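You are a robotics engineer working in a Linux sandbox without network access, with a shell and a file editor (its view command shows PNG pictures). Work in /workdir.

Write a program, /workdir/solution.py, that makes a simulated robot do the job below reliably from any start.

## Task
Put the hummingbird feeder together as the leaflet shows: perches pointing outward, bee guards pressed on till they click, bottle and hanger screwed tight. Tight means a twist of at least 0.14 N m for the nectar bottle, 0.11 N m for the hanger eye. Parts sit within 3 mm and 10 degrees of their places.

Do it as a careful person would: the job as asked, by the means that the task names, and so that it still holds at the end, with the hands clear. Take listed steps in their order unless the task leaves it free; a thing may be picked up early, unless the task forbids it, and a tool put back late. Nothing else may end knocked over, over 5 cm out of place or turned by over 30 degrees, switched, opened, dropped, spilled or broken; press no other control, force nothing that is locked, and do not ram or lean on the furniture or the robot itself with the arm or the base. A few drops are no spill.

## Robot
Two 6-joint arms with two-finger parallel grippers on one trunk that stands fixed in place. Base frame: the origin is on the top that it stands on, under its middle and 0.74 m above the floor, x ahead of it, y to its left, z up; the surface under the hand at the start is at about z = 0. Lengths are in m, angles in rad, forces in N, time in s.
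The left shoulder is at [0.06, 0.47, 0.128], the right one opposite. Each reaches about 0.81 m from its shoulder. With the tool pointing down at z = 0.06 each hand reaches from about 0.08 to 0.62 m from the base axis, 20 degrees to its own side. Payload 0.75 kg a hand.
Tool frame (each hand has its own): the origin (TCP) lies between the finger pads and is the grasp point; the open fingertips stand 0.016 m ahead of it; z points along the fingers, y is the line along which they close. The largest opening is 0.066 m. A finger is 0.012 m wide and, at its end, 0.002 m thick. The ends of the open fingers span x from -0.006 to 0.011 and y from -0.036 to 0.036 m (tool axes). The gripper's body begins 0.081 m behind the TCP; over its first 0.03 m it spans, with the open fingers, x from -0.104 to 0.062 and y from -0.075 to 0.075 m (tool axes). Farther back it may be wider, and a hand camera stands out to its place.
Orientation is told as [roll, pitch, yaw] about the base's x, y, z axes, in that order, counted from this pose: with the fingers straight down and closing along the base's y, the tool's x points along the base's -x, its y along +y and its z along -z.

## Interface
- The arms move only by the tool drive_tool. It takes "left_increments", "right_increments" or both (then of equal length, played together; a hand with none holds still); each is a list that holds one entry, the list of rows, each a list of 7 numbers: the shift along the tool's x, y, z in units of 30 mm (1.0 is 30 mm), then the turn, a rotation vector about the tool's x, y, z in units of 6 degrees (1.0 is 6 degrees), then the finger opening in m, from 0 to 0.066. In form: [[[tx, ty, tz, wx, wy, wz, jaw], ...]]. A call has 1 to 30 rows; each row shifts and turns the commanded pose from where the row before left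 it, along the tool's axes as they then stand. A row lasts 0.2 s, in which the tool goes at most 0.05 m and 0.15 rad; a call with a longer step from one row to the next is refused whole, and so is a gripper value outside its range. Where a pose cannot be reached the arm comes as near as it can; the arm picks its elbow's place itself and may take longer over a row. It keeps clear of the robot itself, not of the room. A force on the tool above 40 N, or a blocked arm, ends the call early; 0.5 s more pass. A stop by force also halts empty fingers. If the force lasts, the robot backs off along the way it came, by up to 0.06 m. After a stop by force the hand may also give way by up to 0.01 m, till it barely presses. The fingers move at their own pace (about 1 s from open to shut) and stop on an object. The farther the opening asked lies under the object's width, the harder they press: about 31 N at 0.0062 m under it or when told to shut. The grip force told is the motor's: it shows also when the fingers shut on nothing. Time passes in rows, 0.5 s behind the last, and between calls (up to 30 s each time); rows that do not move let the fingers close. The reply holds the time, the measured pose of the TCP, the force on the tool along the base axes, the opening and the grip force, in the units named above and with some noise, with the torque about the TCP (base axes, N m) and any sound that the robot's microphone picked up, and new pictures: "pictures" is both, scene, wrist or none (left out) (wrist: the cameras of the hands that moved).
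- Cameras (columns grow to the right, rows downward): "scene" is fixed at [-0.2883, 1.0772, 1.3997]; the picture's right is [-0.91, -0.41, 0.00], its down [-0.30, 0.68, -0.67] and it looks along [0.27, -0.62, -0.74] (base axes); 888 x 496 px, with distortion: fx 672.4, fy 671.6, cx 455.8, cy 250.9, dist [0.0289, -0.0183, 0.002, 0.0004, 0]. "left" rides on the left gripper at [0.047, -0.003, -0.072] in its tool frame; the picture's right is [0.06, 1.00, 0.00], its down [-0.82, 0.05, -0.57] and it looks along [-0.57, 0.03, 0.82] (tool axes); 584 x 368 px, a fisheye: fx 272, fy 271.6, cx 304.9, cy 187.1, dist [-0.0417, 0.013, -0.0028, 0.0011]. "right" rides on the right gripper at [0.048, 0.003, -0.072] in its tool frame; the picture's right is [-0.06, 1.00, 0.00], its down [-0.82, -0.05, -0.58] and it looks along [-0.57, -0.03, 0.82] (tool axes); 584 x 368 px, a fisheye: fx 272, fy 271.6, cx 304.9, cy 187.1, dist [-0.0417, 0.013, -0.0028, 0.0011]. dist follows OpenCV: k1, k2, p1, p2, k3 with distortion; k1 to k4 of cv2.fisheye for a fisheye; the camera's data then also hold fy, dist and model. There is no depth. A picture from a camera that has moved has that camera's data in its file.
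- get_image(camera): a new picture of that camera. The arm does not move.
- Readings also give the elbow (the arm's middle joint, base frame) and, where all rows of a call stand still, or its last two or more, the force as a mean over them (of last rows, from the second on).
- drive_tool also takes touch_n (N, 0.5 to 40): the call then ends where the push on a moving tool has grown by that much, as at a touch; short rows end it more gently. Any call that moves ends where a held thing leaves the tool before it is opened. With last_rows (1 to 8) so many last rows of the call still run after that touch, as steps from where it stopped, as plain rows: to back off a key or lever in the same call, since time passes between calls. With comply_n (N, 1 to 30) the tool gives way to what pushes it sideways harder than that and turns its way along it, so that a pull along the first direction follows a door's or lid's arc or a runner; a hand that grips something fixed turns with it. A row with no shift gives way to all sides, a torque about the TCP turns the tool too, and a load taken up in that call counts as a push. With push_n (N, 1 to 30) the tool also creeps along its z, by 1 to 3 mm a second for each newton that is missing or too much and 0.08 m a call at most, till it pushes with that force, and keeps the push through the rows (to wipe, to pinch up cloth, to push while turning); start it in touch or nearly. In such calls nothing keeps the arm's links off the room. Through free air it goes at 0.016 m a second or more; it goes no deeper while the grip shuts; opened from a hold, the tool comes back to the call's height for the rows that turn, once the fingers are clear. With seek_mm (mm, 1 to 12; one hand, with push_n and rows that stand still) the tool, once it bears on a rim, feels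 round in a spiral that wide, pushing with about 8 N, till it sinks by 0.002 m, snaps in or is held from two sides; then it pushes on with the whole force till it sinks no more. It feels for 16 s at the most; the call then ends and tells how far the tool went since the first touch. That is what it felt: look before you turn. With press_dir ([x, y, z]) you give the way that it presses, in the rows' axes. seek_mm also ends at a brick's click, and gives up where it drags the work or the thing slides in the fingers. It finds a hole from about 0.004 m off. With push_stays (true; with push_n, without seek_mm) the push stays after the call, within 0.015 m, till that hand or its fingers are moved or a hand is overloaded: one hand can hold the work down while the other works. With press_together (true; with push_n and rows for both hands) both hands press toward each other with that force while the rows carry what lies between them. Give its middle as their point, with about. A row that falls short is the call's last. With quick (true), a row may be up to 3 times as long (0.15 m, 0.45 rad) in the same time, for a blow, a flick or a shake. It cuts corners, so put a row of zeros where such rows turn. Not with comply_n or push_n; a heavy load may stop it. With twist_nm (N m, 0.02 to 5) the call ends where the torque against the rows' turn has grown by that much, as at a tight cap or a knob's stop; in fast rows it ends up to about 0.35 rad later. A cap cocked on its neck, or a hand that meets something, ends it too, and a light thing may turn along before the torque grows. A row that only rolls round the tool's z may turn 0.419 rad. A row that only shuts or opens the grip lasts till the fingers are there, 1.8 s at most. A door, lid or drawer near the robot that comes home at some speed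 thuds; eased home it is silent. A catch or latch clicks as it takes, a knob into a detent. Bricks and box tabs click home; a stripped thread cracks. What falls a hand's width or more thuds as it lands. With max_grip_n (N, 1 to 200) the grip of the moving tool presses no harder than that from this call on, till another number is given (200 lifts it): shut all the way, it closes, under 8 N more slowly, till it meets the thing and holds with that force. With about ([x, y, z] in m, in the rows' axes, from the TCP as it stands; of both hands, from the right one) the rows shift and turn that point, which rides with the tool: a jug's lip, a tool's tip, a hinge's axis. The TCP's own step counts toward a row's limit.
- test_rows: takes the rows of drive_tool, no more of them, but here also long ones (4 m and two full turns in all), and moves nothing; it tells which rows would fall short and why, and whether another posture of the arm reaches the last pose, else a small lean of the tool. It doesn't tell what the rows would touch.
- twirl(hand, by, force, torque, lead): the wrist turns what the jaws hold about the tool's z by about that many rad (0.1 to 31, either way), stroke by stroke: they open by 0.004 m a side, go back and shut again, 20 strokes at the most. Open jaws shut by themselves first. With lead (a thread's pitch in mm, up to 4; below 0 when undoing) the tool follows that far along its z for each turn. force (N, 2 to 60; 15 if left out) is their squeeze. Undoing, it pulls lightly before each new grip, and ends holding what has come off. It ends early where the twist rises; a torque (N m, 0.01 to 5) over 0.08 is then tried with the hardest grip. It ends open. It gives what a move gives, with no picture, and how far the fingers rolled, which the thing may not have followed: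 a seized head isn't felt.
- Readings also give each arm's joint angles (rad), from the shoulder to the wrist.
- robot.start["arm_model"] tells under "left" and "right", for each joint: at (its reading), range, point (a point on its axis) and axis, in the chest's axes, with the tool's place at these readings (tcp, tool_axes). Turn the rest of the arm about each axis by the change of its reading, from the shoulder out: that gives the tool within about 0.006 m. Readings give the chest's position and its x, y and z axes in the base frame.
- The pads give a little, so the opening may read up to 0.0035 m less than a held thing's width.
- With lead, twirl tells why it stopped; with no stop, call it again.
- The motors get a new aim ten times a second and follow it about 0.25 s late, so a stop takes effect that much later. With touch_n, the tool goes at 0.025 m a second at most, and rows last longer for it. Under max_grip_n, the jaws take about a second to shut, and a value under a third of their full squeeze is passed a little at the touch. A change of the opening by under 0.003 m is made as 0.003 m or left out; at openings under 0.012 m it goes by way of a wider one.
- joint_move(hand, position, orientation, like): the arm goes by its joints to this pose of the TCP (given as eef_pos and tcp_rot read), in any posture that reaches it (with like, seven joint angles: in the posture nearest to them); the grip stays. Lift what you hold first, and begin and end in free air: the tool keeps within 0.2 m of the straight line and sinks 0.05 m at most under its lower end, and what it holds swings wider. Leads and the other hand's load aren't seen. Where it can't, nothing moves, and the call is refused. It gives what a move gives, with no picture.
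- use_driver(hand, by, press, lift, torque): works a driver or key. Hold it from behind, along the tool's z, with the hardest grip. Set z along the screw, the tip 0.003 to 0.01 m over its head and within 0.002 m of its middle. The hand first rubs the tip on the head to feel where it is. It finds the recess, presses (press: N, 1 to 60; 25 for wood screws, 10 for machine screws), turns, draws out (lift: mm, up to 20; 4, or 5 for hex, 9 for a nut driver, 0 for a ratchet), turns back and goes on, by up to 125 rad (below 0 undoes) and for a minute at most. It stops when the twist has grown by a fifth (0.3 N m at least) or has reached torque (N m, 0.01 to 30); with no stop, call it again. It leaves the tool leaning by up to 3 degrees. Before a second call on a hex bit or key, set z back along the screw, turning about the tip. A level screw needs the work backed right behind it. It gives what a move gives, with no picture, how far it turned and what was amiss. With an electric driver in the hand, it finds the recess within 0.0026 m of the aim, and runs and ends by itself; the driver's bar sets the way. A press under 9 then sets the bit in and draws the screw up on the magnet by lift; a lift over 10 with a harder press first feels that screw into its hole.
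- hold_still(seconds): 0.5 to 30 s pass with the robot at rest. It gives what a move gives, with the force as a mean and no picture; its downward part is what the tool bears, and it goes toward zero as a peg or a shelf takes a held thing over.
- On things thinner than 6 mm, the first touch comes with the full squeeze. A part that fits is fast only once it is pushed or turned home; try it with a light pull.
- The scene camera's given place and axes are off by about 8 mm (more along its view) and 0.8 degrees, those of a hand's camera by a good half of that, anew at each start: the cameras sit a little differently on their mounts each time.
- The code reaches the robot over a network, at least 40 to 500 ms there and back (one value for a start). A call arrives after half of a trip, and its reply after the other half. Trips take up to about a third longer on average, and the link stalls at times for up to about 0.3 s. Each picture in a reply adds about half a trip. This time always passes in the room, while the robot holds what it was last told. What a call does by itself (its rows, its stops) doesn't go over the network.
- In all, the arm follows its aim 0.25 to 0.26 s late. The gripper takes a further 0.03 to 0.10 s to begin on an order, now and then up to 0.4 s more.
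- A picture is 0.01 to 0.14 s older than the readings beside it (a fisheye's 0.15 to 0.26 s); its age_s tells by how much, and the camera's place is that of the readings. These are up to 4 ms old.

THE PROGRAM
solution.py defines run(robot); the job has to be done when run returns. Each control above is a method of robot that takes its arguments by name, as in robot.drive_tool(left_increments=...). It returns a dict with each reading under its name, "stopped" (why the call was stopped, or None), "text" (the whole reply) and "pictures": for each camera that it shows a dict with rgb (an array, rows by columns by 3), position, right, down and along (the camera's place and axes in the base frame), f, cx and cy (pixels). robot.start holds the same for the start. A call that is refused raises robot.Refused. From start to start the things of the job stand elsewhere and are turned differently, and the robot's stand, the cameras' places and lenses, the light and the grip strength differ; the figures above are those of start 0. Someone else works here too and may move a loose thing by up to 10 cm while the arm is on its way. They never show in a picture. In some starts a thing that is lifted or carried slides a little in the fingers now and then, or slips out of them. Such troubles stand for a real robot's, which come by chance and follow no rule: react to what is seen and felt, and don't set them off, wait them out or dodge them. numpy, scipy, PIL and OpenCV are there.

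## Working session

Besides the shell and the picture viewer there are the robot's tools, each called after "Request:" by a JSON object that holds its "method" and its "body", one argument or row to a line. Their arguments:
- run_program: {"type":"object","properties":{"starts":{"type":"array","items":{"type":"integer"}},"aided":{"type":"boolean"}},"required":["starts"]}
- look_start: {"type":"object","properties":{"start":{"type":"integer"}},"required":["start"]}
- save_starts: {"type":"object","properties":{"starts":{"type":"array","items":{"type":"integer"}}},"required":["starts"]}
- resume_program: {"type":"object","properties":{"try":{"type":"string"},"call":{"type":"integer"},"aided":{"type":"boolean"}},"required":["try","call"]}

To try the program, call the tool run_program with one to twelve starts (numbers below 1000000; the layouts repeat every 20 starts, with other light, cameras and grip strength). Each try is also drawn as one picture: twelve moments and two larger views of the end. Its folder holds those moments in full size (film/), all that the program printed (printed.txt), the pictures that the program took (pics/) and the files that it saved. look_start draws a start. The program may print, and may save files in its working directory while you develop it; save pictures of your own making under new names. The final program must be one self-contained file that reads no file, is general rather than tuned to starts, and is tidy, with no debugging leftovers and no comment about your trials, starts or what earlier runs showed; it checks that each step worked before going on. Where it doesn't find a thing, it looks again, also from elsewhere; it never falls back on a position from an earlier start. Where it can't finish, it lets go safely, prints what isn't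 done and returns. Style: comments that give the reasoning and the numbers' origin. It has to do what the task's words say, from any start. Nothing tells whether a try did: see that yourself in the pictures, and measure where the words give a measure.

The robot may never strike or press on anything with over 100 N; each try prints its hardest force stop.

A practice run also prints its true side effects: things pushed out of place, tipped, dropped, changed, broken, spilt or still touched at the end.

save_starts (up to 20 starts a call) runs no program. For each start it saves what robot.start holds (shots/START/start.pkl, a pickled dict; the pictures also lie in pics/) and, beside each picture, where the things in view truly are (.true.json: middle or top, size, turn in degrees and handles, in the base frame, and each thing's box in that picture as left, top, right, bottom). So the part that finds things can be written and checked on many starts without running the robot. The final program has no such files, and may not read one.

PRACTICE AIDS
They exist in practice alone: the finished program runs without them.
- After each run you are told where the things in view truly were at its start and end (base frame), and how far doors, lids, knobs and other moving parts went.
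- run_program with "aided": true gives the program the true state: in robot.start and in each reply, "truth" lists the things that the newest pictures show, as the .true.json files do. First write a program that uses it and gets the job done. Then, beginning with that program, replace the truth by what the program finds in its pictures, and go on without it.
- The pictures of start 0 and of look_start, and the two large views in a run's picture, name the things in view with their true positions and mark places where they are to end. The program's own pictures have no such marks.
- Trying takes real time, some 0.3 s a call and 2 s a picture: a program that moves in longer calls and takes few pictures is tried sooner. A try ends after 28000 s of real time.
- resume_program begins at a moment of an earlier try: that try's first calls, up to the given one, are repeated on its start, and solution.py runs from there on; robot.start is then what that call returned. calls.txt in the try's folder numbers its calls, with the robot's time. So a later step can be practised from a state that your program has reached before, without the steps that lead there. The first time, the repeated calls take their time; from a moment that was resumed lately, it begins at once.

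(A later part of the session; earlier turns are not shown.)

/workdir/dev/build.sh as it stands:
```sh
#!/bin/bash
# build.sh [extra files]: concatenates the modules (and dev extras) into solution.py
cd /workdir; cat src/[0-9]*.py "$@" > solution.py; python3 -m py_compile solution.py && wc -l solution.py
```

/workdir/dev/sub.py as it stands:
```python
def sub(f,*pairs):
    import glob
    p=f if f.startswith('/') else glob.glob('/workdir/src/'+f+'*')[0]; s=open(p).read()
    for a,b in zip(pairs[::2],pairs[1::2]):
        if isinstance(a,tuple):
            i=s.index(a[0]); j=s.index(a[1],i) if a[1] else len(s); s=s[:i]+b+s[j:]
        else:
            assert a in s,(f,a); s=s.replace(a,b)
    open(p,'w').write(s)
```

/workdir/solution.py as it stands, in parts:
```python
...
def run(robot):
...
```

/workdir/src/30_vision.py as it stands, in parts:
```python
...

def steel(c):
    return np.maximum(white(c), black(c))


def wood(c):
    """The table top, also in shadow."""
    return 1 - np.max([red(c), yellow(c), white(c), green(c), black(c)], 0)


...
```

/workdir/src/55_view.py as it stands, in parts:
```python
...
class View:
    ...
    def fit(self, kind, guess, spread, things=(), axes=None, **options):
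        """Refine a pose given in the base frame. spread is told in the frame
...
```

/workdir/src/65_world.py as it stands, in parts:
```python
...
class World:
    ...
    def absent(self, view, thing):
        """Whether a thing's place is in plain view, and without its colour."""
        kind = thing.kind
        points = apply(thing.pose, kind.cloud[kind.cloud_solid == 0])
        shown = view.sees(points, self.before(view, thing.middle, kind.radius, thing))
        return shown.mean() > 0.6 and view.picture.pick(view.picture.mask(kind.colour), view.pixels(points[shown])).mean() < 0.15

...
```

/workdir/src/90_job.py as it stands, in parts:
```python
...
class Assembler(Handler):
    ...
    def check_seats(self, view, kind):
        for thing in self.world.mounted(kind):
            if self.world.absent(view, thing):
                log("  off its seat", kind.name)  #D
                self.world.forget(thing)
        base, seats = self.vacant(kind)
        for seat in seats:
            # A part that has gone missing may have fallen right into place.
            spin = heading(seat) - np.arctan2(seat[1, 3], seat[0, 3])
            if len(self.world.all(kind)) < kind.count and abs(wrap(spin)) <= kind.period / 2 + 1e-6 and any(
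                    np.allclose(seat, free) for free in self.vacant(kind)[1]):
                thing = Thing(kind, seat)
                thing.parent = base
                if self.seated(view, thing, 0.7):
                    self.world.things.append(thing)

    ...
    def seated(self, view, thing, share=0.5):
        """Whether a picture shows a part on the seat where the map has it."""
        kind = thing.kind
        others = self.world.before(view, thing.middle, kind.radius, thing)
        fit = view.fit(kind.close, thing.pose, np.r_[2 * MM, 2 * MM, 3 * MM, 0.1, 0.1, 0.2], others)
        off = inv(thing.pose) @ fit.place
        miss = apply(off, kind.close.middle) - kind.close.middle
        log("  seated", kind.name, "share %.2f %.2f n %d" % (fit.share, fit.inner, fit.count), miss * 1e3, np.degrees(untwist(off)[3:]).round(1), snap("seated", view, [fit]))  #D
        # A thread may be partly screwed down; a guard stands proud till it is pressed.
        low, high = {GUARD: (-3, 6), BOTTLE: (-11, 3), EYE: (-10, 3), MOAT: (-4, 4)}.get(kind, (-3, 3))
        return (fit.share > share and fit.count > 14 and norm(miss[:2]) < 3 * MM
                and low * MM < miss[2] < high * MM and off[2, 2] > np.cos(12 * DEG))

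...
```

View /workdir/pics/a.png

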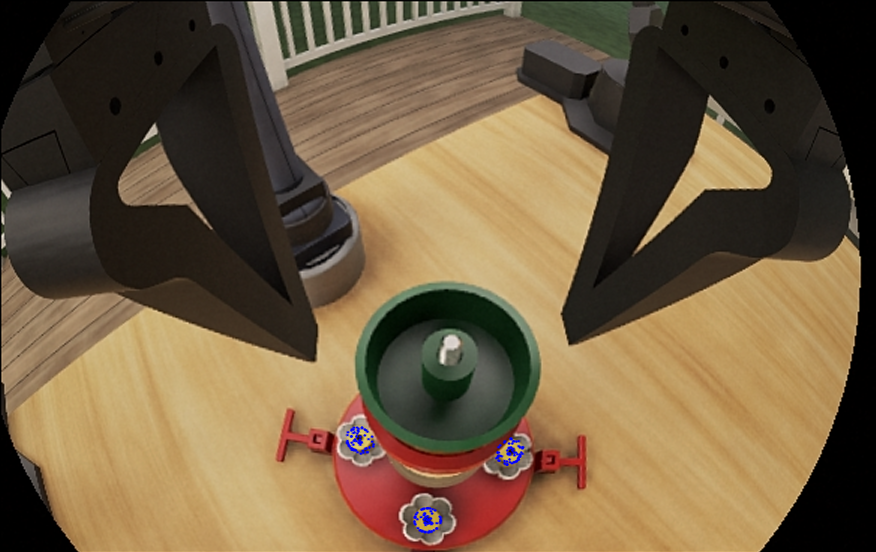

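```bash
cd /workdir && cat > /tmp/e.py <<'EOF'
exec(open('/workdir/dev/sub.py').read())
sub('90', "            if self.world.absent(view, thing):", "            if self.world.absent(view, thing) and not self.seated(view, thing):",
"fit.share > share and fit.count > 14 and", "fit.share > share and fit.count > 8 and")
sub('30', ('def steel(c)', 'def wood(c)'), '')
EOF
python3 /tmp/e.py && dev/build.sh dev/log.py dev/ckpt.py && python3 dev/check.py | grep undefined
```

```text
2190 solution.py
```

Request:
{"method": "run_program", "body": {
  "starts": [20,21,22,23,24,25,26,27,28,29],
  "aided": true
}}

```text
start 20: the program ran to its end; ended at 76 s after 28 calls; force stops 0; side effects: none; picture: runs/019_start20/film.png
truly, at the start (base frame, m): feeder basin middle [0.195, -0.144, 0.023], turned 163.0 degrees; feeder flower middle [0.347, -0.071, 0.005], turned -111.0 degrees; feeder perch middle [0.436, 0.228, 0.007], turned -11.0 degrees; feeder flower middle [0.364, 0.234, 0.005], turned -50.0 degrees; feeder perch middle [0.262, 0.356, 0.007], turned -40.0 degrees; feeder flower middle [0.209, 0.175, 0.005], turned 164.0 degrees; feeder perch middle [0.465, 0.137, 0.007], turned -123.0 degrees; feeder flower middle [0.424, 0.017, 0.005], turned -174.0 degrees; feeder perch middle [0.533, 0.04, 0.007], turned -91.0 degrees; ant moat middle [0.484, -0.1, 0.012], turned 99.0 degrees; bee guard middle [0.452, -0.322, 0.008], turned -113.0 degrees; bee guard middle [0.329, -0.29, 0.008], turned -17.0 degrees; bee guard middle [0.119, -0.281, 0.008], turned -77.0 degrees; bee guard middle [0.601, -0.303, 0.008], turned -107.0 degrees; nectar bottle middle [0.442, -0.268, 0.028], turned -101.0 degrees; hanger eye middle [0.116, -0.333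, 0.007], turned 25.0 degrees
truly, at the end (base frame, m): feeder basin middle [0.195, -0.144, 0.023], turned 163.0 degrees; feeder flower middle [0.347, -0.071, 0.005], turned -111.0 degrees; feeder perch middle [0.436, 0.228, 0.007], turned -11.0 degrees; feeder flower middle [0.364, 0.234, 0.005], turned -50.0 degrees; feeder perch middle [0.262, 0.356, 0.007], turned -40.0 degrees; feeder flower middle [0.209, 0.175, 0.005], turned 164.0 degrees; feeder perch middle [0.465, 0.137, 0.007], turned -123.0 degrees; feeder flower middle [0.424, 0.017, 0.005], turned -174.0 degrees; feeder perch middle [0.533, 0.04, 0.007], turned -91.0 degrees; ant moat middle [0.484, -0.1, 0.012], turned 99.0 degrees; bee guard middle [0.452, -0.322, 0.008], turned -113.0 degrees; bee guard middle [0.329, -0.29, 0.008], turned -17.0 degrees; bee guard middle [0.119, -0.281, 0.008], turned -77.0 degrees; bee guard middle [0.601, -0.303, 0.008], turned -107.0 degrees; nectar bottle middle [0.442, -0.268, 0.028], turned -101.0 degrees; hanger eye middle [0.116, -0.333, 0.007], turned 25.0 degrees
T65: 'there is no clear way for the right arm'); T68: 'there is no clear way for the right arm'); T69: 'there is no clear way for the right arm'); T71: 'there is no clear way for the right arm'); T72: 'there is no clear way for the right arm'); T74: 'there is no clear way for the right arm'); T76: 'there is no clear way for the right arm'); Giving up: there is no clear way for the right arm
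While withdrawing: there is no clear way for the right arm
While withdrawing: there is no clear way for the right arm
While withdrawing: there is no clear way for the right arm
Not put on or not fast: 4 flower, 4 bee guard, 4 perch, 1 nectar bottle, 1 ant moat, 1 hanger eye

start 21: the program ran to its end; ended at 2778 s after 973 calls; force stops 0; side effects: none; picture: runs/019_start21/film.png
truly, at the start (base frame, m): feeder basin middle [0.363, 0.059, 0.023], turned -4.0 degrees; feeder flower middle [0.348, 0.358, 0.005], turned -146.0 degrees; feeder perch middle [0.474, 0.23, 0.007], turned -147.0 degrees; feeder flower middle [0.27, 0.231, 0.005], turned 33.0 degrees; feeder perch middle [0.221, 0.419, 0.007], turned 115.0 degrees; feeder flower middle [0.409, -0.114, 0.005], turned -7.0 degrees; feeder perch middle [0.591, 0.309, 0.007], turned -138.0 degrees; feeder flower middle [0.218, 0.128, 0.005], turned -43.0 degrees; feeder perch middle [0.506, 0.088, 0.007], turned 71.0 degrees; ant moat middle [0.406, -0.187, 0.012], turned -69.0 degrees; bee guard middle [0.445, -0.301, 0.008], turned -177.0 degrees; bee guard middle [0.471, -0.086, 0.008], turned -141.0 degrees; bee guard middle [0.327, -0.079, 0.008], turned 33.0 degrees; bee guard middle [0.608, -0.238, 0.008], turned -133.0 degrees; nectar bottle middle [0.271, -0.229, 0.028], turned -97.0 degrees; hanger eye middle [0.507, -0.381, 0.007], turned -149.0 degrees
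truly, at the end (base frame, m): feeder basin middle [0.204, -0.026, 0.023], turned -44.0 degrees; feeder flower middle [0.235, 0.006, 0.033], turned 174.0 degrees; feeder perch middle [0.14, -0.092, 0.011], turned -134.0 degrees; feeder flower middle [0.171, 0.005, 0.033], turned 3.0 degrees; feeder perch middle [0.268, 0.04, 0.011], turned 46.0 degrees; feeder flower middle [0.236, -0.058, 0.033], turned 5.0 degrees; feeder perch middle [0.138, 0.038, 0.011], turned 136.0 degrees; feeder flower middle [0.172, -0.06, 0.033], turned -67.0 degrees; feeder perch middle [0.269, -0.091, 0.011], turned -44.0 degrees; ant moat middle [0.204, -0.025, 0.174], turned -39.0 degrees; bee guard middle [0.237, -0.059, 0.041], turned -131.0 degrees; bee guard middle [0.171, 0.006, 0.041], turned -109.0 degrees; bee guard middle [0.172, -0.059, 0.041], turned 53.0 degrees; bee guard middle [0.236, 0.007, 0.041], turned -82.0 degrees; nectar bottle middle [0.204, -0.026, 0.114], turned 170.0 degrees; hanger eye middle [0.507, -0.381, 0.007], turned -149.0 degrees
T1691: 'the ant moat is not on its seat'); T1706: 'no way to press a bee guard'); T1708: 'no way to press a bee guard'); T1973: 'a bee guard is not to be found'); T2152: 'no way to press a bee guard'); T2442: 'a bee guard is not to be found'); T2776: 'a bee guard is not to be found'); Giving up: a bee guard is not to be found
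Not put on or not fast: 3 bee guard, 1 hanger eye

start 22: the program ran to its end; ended at 5489 s after 1807 calls; force stops 3, the hardest at 42 N; side effects: none; picture: runs/019_start22/film.png
truly, at the start (base frame, m): feeder basin middle [0.265, 0.068, 0.023], turned 12.0 degrees; feeder flower middle [0.106, 0.322, 0.005], turned 57.0 degrees; feeder perch middle [0.392, 0.272, 0.007], turned -68.0 degrees; feeder flower middle [0.418, 0.041, 0.005], turned 166.0 degrees; feeder perch middle [0.556, 0.002, 0.007], turned 35.0 degrees; feeder flower middle [0.243, 0.289, 0.005], turned -28.0 degrees; feeder perch middle [0.417, 0.119, 0.007], turned 137.0 degrees; feeder flower middle [0.326, 0.355, 0.005], turned -63.0 degrees; feeder perch middle [0.398, 0.372, 0.007], turned -143.0 degrees; ant moat middle [0.474, -0.404, 0.012], turned 18.0 degrees; bee guard middle [0.423, -0.178, 0.008], turned 165.0 degrees; bee guard middle [0.227, -0.231, 0.008], turned -166.0 degrees; bee guard middle [0.231, -0.073, 0.008], turned -78.0 degrees; nectar bottle middle [0.539, -0.24, 0.028], turned -15.0 degrees; hanger eye middle [0.442, -0.031, 0.007], turned -54.0 degrees; bottle drying block middle [0.33, -0.335, 0.011], turned -90.0 degrees
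truly, at the end (base frame, m): feeder basin middle [0.21, -0.012, 0.023], turned 43.0 degrees; feeder flower middle [0.243, 0.019, 0.033], turned 133.0 degrees; feeder perch middle [0.143, -0.075, 0.011], turned -137.0 degrees; feeder flower middle [0.241, -0.045, 0.033], turned 143.0 degrees; feeder perch middle [0.273, -0.079, 0.011], turned -47.0 degrees; feeder flower middle [0.177, -0.043, 0.033], turned 30.0 degrees; feeder perch middle [0.147, 0.055, 0.011], turned 133.0 degrees; feeder flower middle [0.179, 0.022, 0.033], turned -128.0 degrees; feeder perch middle [0.277, 0.051, 0.011], turned 43.0 degrees; ant moat middle [0.474, -0.404, 0.012], turned 18.0 degrees; bee guard middle [0.243, 0.02, 0.041], turned -149.0 degrees; bee guard middle [0.241, -0.045, 0.041], turned -132.0 degrees; bee guard middle [0.178, 0.022, 0.041], turned -47.0 degrees; bee guard middle [0.176, -0.043, 0.041], turned -170.0 degrees; nectar bottle middle [0.539, -0.24, 0.028], turned -15.0 degrees; hanger eye middle [0.442, -0.031, 0.007], turned -54.0 degrees
T879: 'the right arm cannot reach there'); T1385: 'the perch does not go on'); T1701: 'a bee guard is not to be found'); T1810: 'the perch is not on its seat'); T2096: 'there is nowhere to put the nectar bottle'); T2396: 'a bee guard is not to be found'); T2482: 'there is nowhere to put the nectar bottle'); T2487: 'there is nowhere to put the nectar bottle'); T2769: 'a bee guard is not to be found'); T3089: 'a bee guard is not to be found'); T3141: 'there is nowhere to put the nectar bottle'); T3146: 'there is nowhere to put the nectar bottle'); T3152: 'there is nowhere to put the nectar bottle'); T3483: 'a bee guard is not to be found'); T3515: 'the left arm stopped: stopped in row 3 (left hand): the force; T3565: 'there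 is nowhere to put the nectar bottle'); T3613: 'there is nowhere to put the nectar bottle'); T3658: 'there is nowhere to put the nectar bottle'); T3663: 'there is nowhere to put the nectar bottle'); T3717: 'there is nowhere to put the nectar bottle'); T3768: 'there is nowhere to put the nectar bottle'); T3773: 'there is nowhere to put the nectar bottle'); T3822: 'there is nowhere to put the nectar bottle'); T3855: 'the left arm stopped: stopped in row 4 (left hand): the force; T3890: 'the left arm stopped: stopped in row 4 (left hand): the force; T3937: 'there is nowhere to put the nectar bottle'); T3979: 'there is nowhere to put the nectar bottle'); T3984: 'there is nowhere to put the nectar bottle'); T4093: 'there is nowhere to put the nectar bottle'); T4409: 'a bee guard is not to be found'); T4454: 'there is nowhere to put the nectar bottle'); T4773: 'a bee guard is not to be found'); T4819: 'there is nowhere to put the nectar bottle'); T5133: 'a bee guard is not to be found'); T5191: 'there is nowhere to put the nectar bottle'); T5485: 'a bee guard is not to be found'); Not put on or not fast: 1 bee guard, 1 nectar bottle, 1 ant moat, 1 hanger eye

start 23: the program ran to its end; ended at 3675 s after 1154 calls; force stops 0; side effects: none; picture: runs/019_start23/film.png
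truly, at the start (base frame, m): feeder basin middle [0.4, -0.017, 0.023], turned -60.0 degrees; feeder flower middle [0.163, 0.347, 0.005], turned -106.0 degrees; feeder perch middle [0.279, 0.271, 0.007], turned 69.0 degrees; feeder flower middle [0.241, 0.117, 0.005], turned 150.0 degrees; feeder perch middle [0.505, 0.347, 0.007], turned 87.0 degrees; feeder flower middle [0.356, 0.337, 0.005], turned 54.0 degrees; feeder perch middle [0.379, 0.241, 0.007], turned 11.0 degrees; feeder flower middle [0.423, 0.311, 0.005], turned -34.0 degrees; feeder perch middle [0.427, 0.149, 0.007], turned 55.0 degrees; ant moat middle [0.425, -0.355, 0.012], turned -97.0 degrees; bee guard middle [0.463, -0.165, 0.008], turned 74.0 degrees; bee guard middle [0.346, -0.259, 0.008], turned -55.0 degrees; bee guard middle [0.373, -0.189, 0.008], turned 141.0 degrees; bee guard middle [0.526, -0.189, 0.008], turned -7.0 degrees; nectar bottle middle [0.234, -0.156, 0.028], turned 75.0 degrees; hanger eye middle [0.458, -0.268, 0.007], turned -9.0 degrees
truly, at the end (base frame, m): feeder basin middle [0.226, 0.005, 0.023], turned -45.0 degrees; feeder flower middle [0.194, 0.037, 0.033], turned -115.0 degrees; feeder perch middle [0.161, 0.07, 0.011], turned 135.0 degrees; feeder flower middle [0.258, -0.028, 0.033], turned 86.0 degrees; feeder perch middle [0.291, 0.07, 0.011], turned 45.0 degrees; feeder flower middle [0.258, 0.037, 0.033], turned -5.0 degrees; feeder perch middle [0.161, -0.06, 0.011], turned -135.0 degrees; feeder flower middle [0.194, -0.028, 0.033], turned -85.0 degrees; feeder perch middle [0.378, 0.078, 0.007], turned 2.0 degrees; ant moat middle [0.425, -0.355, 0.012], turned -97.0 degrees; bee guard middle [0.258, 0.037, 0.041], turned 170.0 degrees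; bee guard middle [0.193, -0.028, 0.041], turned -17.0 degrees; bee guard middle [0.258, -0.028, 0.041], turned 170.0 degrees; bee guard middle [0.193, 0.037, 0.041], turned 35.0 degrees; nectar bottle middle [0.234, -0.156, 0.028], turned 75.0 degrees; hanger eye middle [0.458, -0.268, 0.007], turned -9.0 degrees
T1296: 'the perch is no longer there'); T1627: 'a bee guard is not to be found'); T2469: 'the perch does not go on'); T2845: 'a bee guard is not to be found'); T2997: 'the perch is not between the fingers'); T3337: 'a bee guard is not to be found'); T3425: 'a bee guard does not click'); T3675: 'there is no clear way for the right arm'); T3675: 'there is no clear way for the right arm'); T3675: 'there is no clear way for the right arm'); T3675: 'there is no clear way for the right arm'); T3675: 'there is no clear way for the right arm'); T3675: 'there is no clear way for the right arm'); Giving up: there is no clear way for the right arm
Not put on or not fast: 2 bee guard, 1 perch, 1 nectar bottle, 1 ant moat, 1 hanger eye

start 24: the program ran to its end; ended at 2039 s after 664 calls; force stops 0; side effects: none; picture: runs/019_start24/film.png
truly, at the start (base frame, m): feeder basin middle [0.112, -0.189, 0.023], turned 65.0 degrees; feeder flower middle [0.345, 0.203, 0.005], turned -76.0 degrees; feeder perch middle [0.346, 0.073, 0.007], turned -70.0 degrees; feeder flower middle [0.189, 0.003, 0.005], turned 180.0 degrees; feeder perch middle [0.152, 0.234, 0.007], turned 83.0 degrees; feeder flower middle [0.349, -0.04, 0.005], turned 13.0 degrees; feeder perch middle [0.416, -0.019, 0.007], turned 111.0 degrees; feeder flower middle [0.218, 0.214, 0.005], turned 23.0 degrees; feeder perch middle [0.116, 0.161, 0.007], turned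 -33.0 degrees; ant moat middle [0.387, -0.166, 0.012], turned -132.0 degrees; bee guard middle [0.429, -0.279, 0.008], turned 79.0 degrees; bee guard middle [0.269, -0.398, 0.008], turned -116.0 degrees; bee guard middle [0.493, -0.261, 0.008], turned 152.0 degrees; bee guard middle [0.313, -0.133, 0.008], turned 172.0 degrees; nectar bottle middle [0.442, -0.466, 0.028], turned 52.0 degrees; hanger eye middle [0.457, -0.35, 0.007], turned -37.0 degrees
truly, at the end (base frame, m): feeder basin middle [0.185, -0.041, 0.023], turned 29.0 degrees; feeder flower middle [0.225, -0.019, 0.033], turned -140.0 degrees; feeder perch middle [0.346, 0.073, 0.007], turned -70.0 degrees; feeder flower middle [0.145, -0.063, 0.033], turned 140.0 degrees; feeder perch middle [0.152, 0.234, 0.007], turned 83.0 degrees; feeder flower middle [0.207, -0.081, 0.033], turned 10.0 degrees; feeder perch middle [0.416, -0.019, 0.007], turned 111.0 degrees; feeder flower middle [0.164, -0.001, 0.033], turned -11.0 degrees; feeder perch middle [0.116, 0.161, 0.007], turned -33.0 degrees; ant moat middle [0.387, -0.166, 0.012], turned -132.0 degrees; bee guard middle [0.229, -0.161, 0.008], turned 111.0 degrees; bee guard middle [0.145, -0.063, 0.041], turned -89.0 degrees; bee guard middle [0.493, -0.261, 0.008], turned 152.0 degrees; bee guard middle [0.313, -0.133, 0.008], turned 172.0 degrees; nectar bottle middle [0.442, -0.466, 0.028], turned 52.0 degrees; hanger eye middle [0.457, -0.35, 0.007], turned -37.0 degrees
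T17: 'there is no clear way for the left arm'); T36: 'there is no clear way for the left arm'); T1323: 'the bee guard does not go on'); T1531: 'there is no clear way for the left arm'); T1665: 'there is no clear way for the left arm'); T1752: 'there is no clear way for the left arm'); T1763: 'there is no clear way for the left arm'); T1886: 'there is no clear way for the left arm'); T2038: 'there is no clear way for the left arm'); Giving up: there is no clear way for the left arm
Not put on or not fast: 4 bee guard, 4 perch, 1 nectar bottle, 1 ant moat, 1 hanger eye

start 25: the program ran to its end; ended at 3073 s after 1191 calls; force stops 0; side effects: none; picture: runs/019_start25/film.png
truly, at the start (base frame, m): feeder basin middle [0.354, -0.061, 0.023], turned -83.0 degrees; feeder flower middle [0.44, 0.265, 0.005], turned -47.0 degrees; feeder perch middle [0.186, 0.152, 0.007], turned -81.0 degrees; feeder flower middle [0.459, 0.078, 0.005], turned -164.0 degrees; feeder perch middle [0.154, 0.018, 0.007], turned -65.0 degrees; feeder flower middle [0.2, -0.197, 0.005], turned 87.0 degrees; feeder perch middle [0.293, 0.176, 0.007], turned -112.0 degrees; feeder flower middle [0.114, 0.232, 0.005], turned 40.0 degrees; feeder perch middle [0.456, 0.146, 0.007], turned -175.0 degrees; ant moat middle [0.509, -0.042, 0.012], turned 142.0 degrees; bee guard middle [0.174, -0.118, 0.008], turned -20.0 degrees; bee guard middle [0.212, -0.077, 0.008], turned 18.0 degrees; bee guard middle [0.112, -0.231, 0.008], turned 179.0 degrees; bee guard middle [0.504, -0.367, 0.008], turned 172.0 degrees; nectar bottle middle [0.37, -0.54, 0.028], turned -99.0 degrees; hanger eye middle [0.41, -0.208, 0.007], turned -97.0 degrees
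truly, at the end (base frame, m): feeder basin middle [0.5, -0.387, 0.023], turned -117.0 degrees; feeder flower middle [0.521, -0.346, 0.033], turned -163.0 degrees; feeder perch middle [0.582, -0.429, 0.011], turned -27.0 degrees; feeder flower middle [0.479, -0.428, 0.033], turned 117.0 degrees; feeder perch middle [0.459, -0.469, 0.011], turned -117.0 degrees; feeder flower middle [0.459, -0.366, 0.033], turned 30.0 degrees; feeder perch middle [0.542, -0.305, 0.011], turned 63.0 degrees; feeder flower middle [0.541, -0.408, 0.033], turned 3.0 degrees; feeder perch middle [0.418, -0.346, 0.011], turned 153.0 degrees; ant moat middle [0.5, -0.388, 0.175], turned -179.0 degrees; bee guard middle [0.541, -0.408, 0.041], turned -110.0 degrees; bee guard middle [0.521, -0.346, 0.041], turned -84.0 degrees; bee guard middle [0.459, -0.366, 0.041], turned 99.0 degrees; bee guard middle [0.48, -0.428, 0.041], turned 145.0 degrees; nectar bottle middle [0.5, -0.387, 0.115], turned 11.0 degrees; hanger eye middle [0.5, -0.387, 0.209], turned -129.0 degrees
T310: 'the right arm stopped: stopped in row 6 (right hand): the hel; T1241: 'the right arm cannot reach there'); T1415: 'the bee guard is not on its seat'); T2571: 'the hanger eye is not where it was'); T2941: 'a hanger eye is not to be found'); T3073: 'there is no clear way for the left arm'); T3073: 'there is no clear way for the left arm'); T3073: 'there is no clear way for the left arm'); T3073: 'there is no clear way for the left arm'); T3073: 'there is no clear way for the left arm'); Giving up: there is no clear way for the left arm
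While withdrawing: there is no clear way for the left arm
While withdrawing: there is no clear way for the left arm
While withdrawing: there is no clear way for the left arm
Not put on or not fast: 1 hanger eye

start 26: the program ran to its end; ended at 4741 s after 1694 calls; force stops 0; side effects: none; picture: runs/019_start26/film.png
truly, at the start (base frame, m): feeder basin middle [0.303, 0.067, 0.023], turned -87.0 degrees; feeder flower middle [0.125, 0.108, 0.005], turned -80.0 degrees; feeder perch middle [0.219, 0.233, 0.007], turned 59.0 degrees; feeder flower middle [0.23, 0.333, 0.005], turned 19.0 degrees; feeder perch middle [0.375, 0.37, 0.007], turned -33.0 degrees; feeder flower middle [0.463, -0.01, 0.005], turned 136.0 degrees; feeder perch middle [0.474, 0.083, 0.007], turned 68.0 degrees; feeder flower middle [0.214, 0.427, 0.005], turned 78.0 degrees; feeder perch middle [0.468, 0.191, 0.007], turned 41.0 degrees; ant moat middle [0.214, -0.107, 0.012], turned 57.0 degrees; bee guard middle [0.207, -0.379, 0.008], turned 30.0 degrees; bee guard middle [0.215, -0.178, 0.008], turned 22.0 degrees; bee guard middle [0.459, -0.139, 0.008], turned -41.0 degrees; bee guard middle [0.345, -0.049, 0.008], turned -177.0 degrees; nectar bottle middle [0.36, -0.224, 0.028], turned 177.0 degrees; hanger eye middle [0.453, -0.274, 0.007], turned -115.0 degrees
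truly, at the end (base frame, m): feeder basin middle [0.209, -0.028, 0.023], turned -141.0 degrees; feeder flower middle [0.172, -0.057, 0.033], turned -89.0 degrees; feeder perch middle [0.151, 0.043, 0.011], turned 129.0 degrees; feeder flower middle [0.244, 0.001, 0.033], turned 29.0 degrees; feeder perch middle [0.281, 0.028, 0.011], turned 34.0 degrees; feeder flower middle [0.237, -0.064, 0.033], turned -160.0 degrees; feeder perch middle [0.266, -0.1, 0.011], turned -51.0 degrees; feeder flower middle [0.18, 0.008, 0.033], turned 40.0 degrees; feeder perch middle [0.137, -0.086, 0.011], turned -141.0 degrees; ant moat middle [0.179, -0.236, 0.012], turned 58.0 degrees; bee guard middle [0.173, -0.057, 0.041], turned 105.0 degrees; bee guard middle [0.237, -0.064, 0.041], turned 43.0 degrees; bee guard middle [0.244, 0.001, 0.041], turned -14.0 degrees; bee guard middle [0.18, 0.008, 0.041], turned -169.0 degrees; nectar bottle middle [0.074, -0.041, 0.027], turned -8.0 degrees; hanger eye middle [0.453, -0.274, 0.007], turned -115.0 degrees
T1350: 'the perch is not between the fingers'); T1411: 'the perch is not between the fingers'); T1459: 'the perch is not between the fingers'); T1746: 'a bee guard is not to be found'); T1848: 'the perch is not between the fingers'); T1896: 'the perch is not between the fingers'); T2540: 'the perch does not go on'); T2892: 'the nectar bottle is not where it was'); T3177: 'a bee guard is not to be found'); T3234: 'there is nowhere to put the nectar bottle'); T3529: 'a bee guard is not to be found'); T3586: 'there is nowhere to put the nectar bottle'); T3593: 'there is nowhere to put the nectar bottle'); T3598: 'there is nowhere to put the nectar bottle'); T3906: 'a bee guard is not to be found'); T3970: 'there is nowhere to put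 the nectar bottle'); T3975: 'there is nowhere to put the nectar bottle'); T3980: 'there is nowhere to put the nectar bottle'); T4289: 'a bee guard is not to be found'); T4298: 'there is no clear way for the left arm'); T4301: 'there is no clear way for the left arm'); T4304: 'there is no clear way for the left arm'); T4349: 'there is nowhere to put the nectar bottle'); T4354: 'there is nowhere to put the nectar bottle'); T4359: 'there is nowhere to put the nectar bottle'); T4660: 'a bee guard is not to be found'); T4703: 'there is nowhere to put the nectar bottle'); T4709: 'there is nowhere to put the nectar bottle'); T4714: 'there is nowhere to put the nectar bottle'); T4720: 'there is nowhere to put the nectar bottle'); T4726: 'there is nowhere to put the nectar bottle'); T4731: 'there is nowhere to put the nectar bottle'); T4736: 'there is nowhere to put the nectar bottle'); Giving up: there is nowhere to put the nectar bottle
Not put on or not fast: 1 nectar bottle, 1 ant moat, 1 hanger eye

start 27: the program ran to its end; ended at 576 s after 134 calls; force stops 0; side effects: none; picture: runs/019_start27/film.png
truly, at the start (base frame, m): feeder basin middle [0.191, 0.029, 0.023], turned 4.0 degrees; feeder flower middle [0.421, 0.39, 0.005], turned -101.0 degrees; feeder perch middle [0.374, 0.184, 0.007], turned 26.0 degrees; feeder flower middle [0.231, 0.351, 0.005], turned -62.0 degrees; feeder perch middle [0.19, 0.444, 0.007], turned 30.0 degrees; feeder flower middle [0.599, 0.348, 0.005], turned -115.0 degrees; feeder perch middle [0.223, 0.241, 0.007], turned -128.0 degrees; feeder flower middle [0.456, 0.158, 0.005], turned -145.0 degrees; feeder perch middle [0.417, 0.093, 0.007], turned 166.0 degrees; ant moat middle [0.521, 0.033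, 0.012], turned 32.0 degrees; bee guard middle [0.528, -0.161, 0.008], turned -52.0 degrees; bee guard middle [0.323, 0.03, 0.008], turned -12.0 degrees; bee guard middle [0.428, -0.377, 0.008], turned 167.0 degrees; bee guard middle [0.35, -0.177, 0.008], turned 134.0 degrees; nectar bottle middle [0.477, -0.196, 0.028], turned 148.0 degrees; hanger eye middle [0.427, -0.461, 0.007], turned -135.0 degrees
truly, at the end (base frame, m): feeder basin middle [0.191, 0.029, 0.023], turned 4.0 degrees; feeder flower middle [0.421, 0.39, 0.005], turned -101.0 degrees; feeder perch middle [0.374, 0.184, 0.007], turned 26.0 degrees; feeder flower middle [0.231, 0.351, 0.005], turned -62.0 degrees; feeder perch middle [0.19, 0.444, 0.007], turned 30.0 degrees; feeder flower middle [0.599, 0.348, 0.005], turned -115.0 degrees; feeder perch middle [0.223, 0.241, 0.007], turned -128.0 degrees; feeder flower middle [0.456, 0.158, 0.005], turned -145.0 degrees; feeder perch middle [0.417, 0.093, 0.007], turned 166.0 degrees; ant moat middle [0.521, 0.033, 0.012], turned 32.0 degrees; bee guard middle [0.528, -0.161, 0.008], turned -52.0 degrees; bee guard middle [0.323, 0.03, 0.008], turned -12.0 degrees; bee guard middle [0.428, -0.377, 0.008], turned 167.0 degrees; bee guard middle [0.35, -0.177, 0.008], turned 134.0 degrees; nectar bottle middle [0.477, -0.196, 0.028], turned 148.0 degrees; hanger eye middle [0.427, -0.461, 0.007], turned -135.0 degrees
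T88: 'there is no clear way for the right arm'); T175: 'there is no clear way for the right arm'); T259: 'there is no clear way for the right arm'); T345: 'there is no clear way for the right arm'); T430: 'there is no clear way for the right arm'); T519: 'there is no clear way for the right arm'); T567: 'there is no clear way for the left arm'); Giving up: there is no clear way for the left arm
Not put on or not fast: 4 flower, 4 bee guard, 4 perch, 1 nectar bottle, 1 ant moat, 1 hanger eye

start 28: the program ran to its end; ended at 1907 s after 699 calls; force stops 0; side effects: feeder perch1 is still touched; picture: runs/019_start28/film.png
truly, at the start (base frame, m): feeder basin middle [0.443, -0.101, 0.023], turned -116.0 degrees; feeder flower middle [0.217, 0.409, 0.005], turned 171.0 degrees; feeder perch middle [0.301, 0.187, 0.007], turned 164.0 degrees; feeder flower middle [0.387, 0.32, 0.005], turned 150.0 degrees; feeder perch middle [0.485, 0.089, 0.007], turned 56.0 degrees; feeder flower middle [0.379, 0.24, 0.005], turned 8.0 degrees; feeder perch middle [0.452, 0.287, 0.007], turned 18.0 degrees; feeder flower middle [0.237, 0.128, 0.005], turned 25.0 degrees; feeder perch middle [0.51, 0.184, 0.007], turned -77.0 degrees; ant moat middle [0.176, -0.11, 0.012], turned 49.0 degrees; bee guard middle [0.342, 0.057, 0.008], turned 142.0 degrees; bee guard middle [0.28, -0.106, 0.008], turned -159.0 degrees; bee guard middle [0.299, -0.153, 0.008], turned 103.0 degrees; bee guard middle [0.311, 0.121, 0.008], turned 168.0 degrees; nectar bottle middle [0.392, -0.424, 0.028], turned 156.0 degrees; hanger eye middle [0.612, -0.211, 0.007], turned -1.0 degrees
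truly, at the end (base frame, m): feeder basin middle [0.189, 0.014, 0.023], turned -53.0 degrees; feeder flower middle [0.161, 0.05, 0.033], turned 118.0 degrees; feeder perch middle [0.133, 0.087, 0.035], turned 127.0 degrees; feeder flower middle [0.225, 0.042, 0.033], turned 107.0 degrees; feeder perch middle [0.485, 0.089, 0.007], turned 56.0 degrees; feeder flower middle [0.153, -0.014, 0.033], turned -32.0 degrees; feeder perch middle [0.262, 0.07, 0.011], turned 37.0 degrees; feeder flower middle [0.216, -0.022, 0.033], turned -63.0 degrees; feeder perch middle [0.51, 0.184, 0.007], turned -77.0 degrees; ant moat middle [0.132, -0.159, 0.012], turned 48.0 degrees; bee guard middle [0.225, 0.042, 0.041], turned 118.0 degrees; bee guard middle [0.152, -0.014, 0.041], turned -155.0 degrees; bee guard middle [0.217, -0.023, 0.041], turned 117.0 degrees; bee guard middle [0.161, 0.05, 0.041], turned 136.0 degrees; nectar bottle middle [0.392, -0.424, 0.028], turned 156.0 degrees; hanger eye middle [0.612, -0.211, 0.007], turned -1.0 degrees
T1907: 'the perch does not go on'); T1907: 'there is nowhere to put the perch'); T1907: 'there is nowhere to put the perch'); T1907: 'there is nowhere to put the perch'); T1907: 'there is nowhere to put the perch'); T1907: 'there is nowhere to put the perch'); T1907: 'there is nowhere to put the perch'); Giving up: there is nowhere to put the perch
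While withdrawing: there is nowhere to put the perch
While withdrawing: there is nowhere to put the perch
While withdrawing: there is nowhere to put the perch
Not put on or not fast: 3 perch, 1 nectar bottle, 1 ant moat, 1 hanger eye

start 29: the program ran to its end; ended at 314 s after 84 calls; force stops 0; side effects: none; picture: runs/019_start29/film.png
truly, at the start (base frame, m): feeder basin middle [0.423, 0.013, 0.023], turned -81.0 degrees; feeder flower middle [0.201, -0.015, 0.005], turned 73.0 degrees; feeder perch middle [0.081, 0.303, 0.007], turned -164.0 degrees; feeder flower middle [0.479, 0.203, 0.005], turned -123.0 degrees; feeder perch middle [0.327, 0.184, 0.007], turned -51.0 degrees; feeder flower middle [0.233, 0.195, 0.005], turned 155.0 degrees; feeder perch middle [0.278, 0.067, 0.007], turned -91.0 degrees; feeder flower middle [0.438, 0.353, 0.005], turned 143.0 degrees; feeder perch middle [0.329, 0.467, 0.007], turned -131.0 degrees; ant moat middle [0.176, -0.118, 0.012], turned 166.0 degrees; bee guard middle [0.167, -0.297, 0.008], turned 58.0 degrees; bee guard middle [0.209, -0.186, 0.008], turned 149.0 degrees; bee guard middle [0.192, 0.147, 0.008], turned -130.0 degrees; bee guard middle [0.269, -0.025, 0.008], turned 12.0 degrees; nectar bottle middle [0.431, -0.152, 0.028], turned 164.0 degrees; hanger eye middle [0.507, -0.289, 0.007], turned -24.0 degrees
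truly, at the end (base frame, m): feeder basin middle [0.423, 0.013, 0.023], turned -81.0 degrees; feeder flower middle [0.102, 0.096, 0.005], turned 60.0 degrees; feeder perch middle [0.081, 0.303, 0.007], turned -164.0 degrees; feeder flower middle [0.479, 0.203, 0.005], turned -123.0 degrees; feeder perch middle [0.327, 0.184, 0.007], turned -51.0 degrees; feeder flower middle [0.233, 0.195, 0.005], turned 155.0 degrees; feeder perch middle [0.42, 0.162, 0.007], turned -60.0 degrees; feeder flower middle [0.438, 0.353, 0.005], turned 143.0 degrees; feeder perch middle [0.329, 0.467, 0.007], turned -131.0 degrees; ant moat middle [0.176, -0.118, 0.012], turned 166.0 degrees; bee guard middle [0.167, -0.297, 0.008], turned 58.0 degrees; bee guard middle [0.209, -0.186, 0.008], turned 149.0 degrees; bee guard middle [0.192, 0.147, 0.008], turned -130.0 degrees; bee guard middle [0.269, -0.025, 0.008], turned 12.0 degrees; nectar bottle middle [0.431, -0.152, 0.028], turned 164.0 degrees; hanger eye middle [0.507, -0.289, 0.007], turned -24.0 degrees
T295: 'there is no clear way for the right arm'); T295: 'there is no clear way for the right arm'); T295: 'there is no clear way for the right arm'); T295: 'there is no clear way for the right arm'); T295: 'there is no clear way for the right arm'); T314: 'there is no clear way for the right arm'); T314: 'there is no clear way for the right arm'); Giving up: there is no clear way for the right arm
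Not put on or not fast: 4 flower, 4 bee guard, 4 perch, 1 nectar bottle, 1 ant moat, 1 hanger eye
```

```bash
cd /workdir
for s in 20 21 22 23 24 25 26 27 28 29; do d=runs/019_start$s; echo "$s: $(stat -c %y $d/solution.py | cut -c12-16) -> $(stat -c %y $d/log.txt | cut -c12-16) $(grep -c . $d/log.txt) lines; steps: $(grep STEP $d/log.txt | awk '{printf "%s@%d ", substr($2,1,9), $3}' | sed 's/add_//g' | cut -c1-330)"; done
```

```text
20: 22:08 -> 22:10 21 lines; steps: start@0 start@65 start@68 start@69 start@71 start@72 start@74 
21: 22:08 -> 22:54 648 lines; steps: start@0 set_up_ba@216 flowe@329 flowe@386 flowe@441 flowe@498 guard@546 press_gua@655 guard@677 press_gua@805 guard@828 guard@903 perch@1005 perch@1081 perch@1153 perch@1299 bottl@1401 tighten_b@1496 moat@1611 press_gua@1706 press_gua@1708 guard@1847 press_gua@2152 guard@2302 guard@2620 
22: 22:08 -> 23:39 1991 lines; steps: start@0 set_up_ba@224 flowe@396 flowe@482 flowe@537 flowe@596 guard@657 guard@767 guard@843 guard@896 guard@960 perch@1056 press_gua@1540 guard@1575 press_gua@1720 perch@1745 perch@1823 perch@1875 perch@1933 bottl@2087 guard@2263 press_gua@2416 press_gua@2448 bottl@2472 bottl@2484 guard@2636 press_gua@2930 guard@2966 press_gua@3
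23: 22:09 -> 23:05 753 lines; steps: start@0 set_up_ba@227 flowe@410 flowe@490 flowe@575 flowe@633 guard@764 guard@888 guard@940 guard@1026 perch@1081 perch@1237 perch@1291 guard@1462 press_gua@1649 perch@1682 perch@1766 guard@2679 press_gua@2867 press_gua@2901 perch@2941 guard@3194 press_gua@3345 press_gua@3391 guard@3592 
24: 22:09 -> 22:58 448 lines; steps: start@0 start@17 start@36 set_up_ba@219 flowe@398 flowe@473 flowe@534 flowe@615 guard@692 guard@776 
25: 22:08 -> 23:19 757 lines; steps: start@0 set_up_ba@208 set_up_ba@328 flowe@459 flowe@535 flowe@642 flowe@726 guard@778 guard@869 set_up_ba@1075 guard@1119 guard@1265 guard@1345 press_gua@1432 press_gua@1461 perch@1481 perch@1553 perch@1607 perch@1712 bottl@1807 tighten_b@1871 moat@1986 eye@2063 tighten_e@2207 eye@2769 
26: 22:08 -> 23:24 1131 lines; steps: start@0 set_up_ba@197 flowe@363 flowe@474 flowe@531 flowe@607 guard@680 press_gua@762 guard@796 press_gua@883 guard@904 guard@1021 perch@1095 perch@1161 perch@1231 perch@1302 perch@1361 perch@1414 guard@1613 press_gua@1763 perch@1798 perch@1852 press_gua@1917 perch@1949 perch@2562 bottl@2761 tighten_b@2887 guard@3049 press_gua@3
27: 22:08 -> 22:16 21 lines; steps: start@0 start@88 start@175 start@259 start@345 start@430 start@519 
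28: 22:08 -> 22:44 446 lines; steps: start@0 set_up_ba@212 set_up_ba@415 flowe@466 flowe@581 flowe@633 flowe@746 guard@827 guard@940 guard@1031 guard@1132 perch@1235 perch@1441 
29: 22:08 -> 22:13 59 lines; steps: start@0 set_up_ba@201 
```

```bash
cd /workdir && for s in 20 27 29 24; do echo "== $s"; grep -v "^SAVED" runs/019_start$s/log.txt | grep -m1 -B3 TROUBLE | cut -c1-330; ls runs/019_start$s/t*.pkl | head -3; done
```

```text
== 20
STEP start 0.0
cal left 0.09 18; cal left 0.3 42; cal left 0.97 243; cal left 0.88 140; cal left 0.97 167; cal left 0.99 267; cal left 0.94 228; cal left 0.83 137; cal right 0.94 163; cal right 0.85 131; TROUBLE there is no clear way for the right arm 65.9
runs/019_start20/t016.pkl
runs/019_start20/t018.pkl
runs/019_start20/t020.pkl
== 27
STEP start 0.0
cal left 0.98 173; cal left 0.98 219; cal left 0.93 152; cal left 0.93 159; cal left 0.98 213; cal left 0.95 167; cal right 0.96 175; cal right 0.98 250; cal right 0.83 137; cal right 0.82 136; TROUBLE there is no clear way for the right arm 88.9
runs/019_start27/t020.pkl
runs/019_start27/t041.pkl
runs/019_start27/t061.pkl
== 29
  held share 0.93 0.75 n 91 d [-0.083  0.014  0.229] [ 0.1 -0.2  0. ] 9
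  put [-0.267 -0.237 -0.509]
  left at True [-1.412 -0.495 -1.677] 10
TROUBLE there is no clear way for the right arm 295.0
runs/019_start29/t080.pkl
runs/019_start29/t084.pkl
== 24
STEP start 0.0
cal left 0.17 32; cal left 0.17 25; TROUBLE there is no clear way for the left arm 17.4
runs/019_start24/t006.pkl
runs/019_start24/t011.pkl
runs/019_start24/t502.pkl
```

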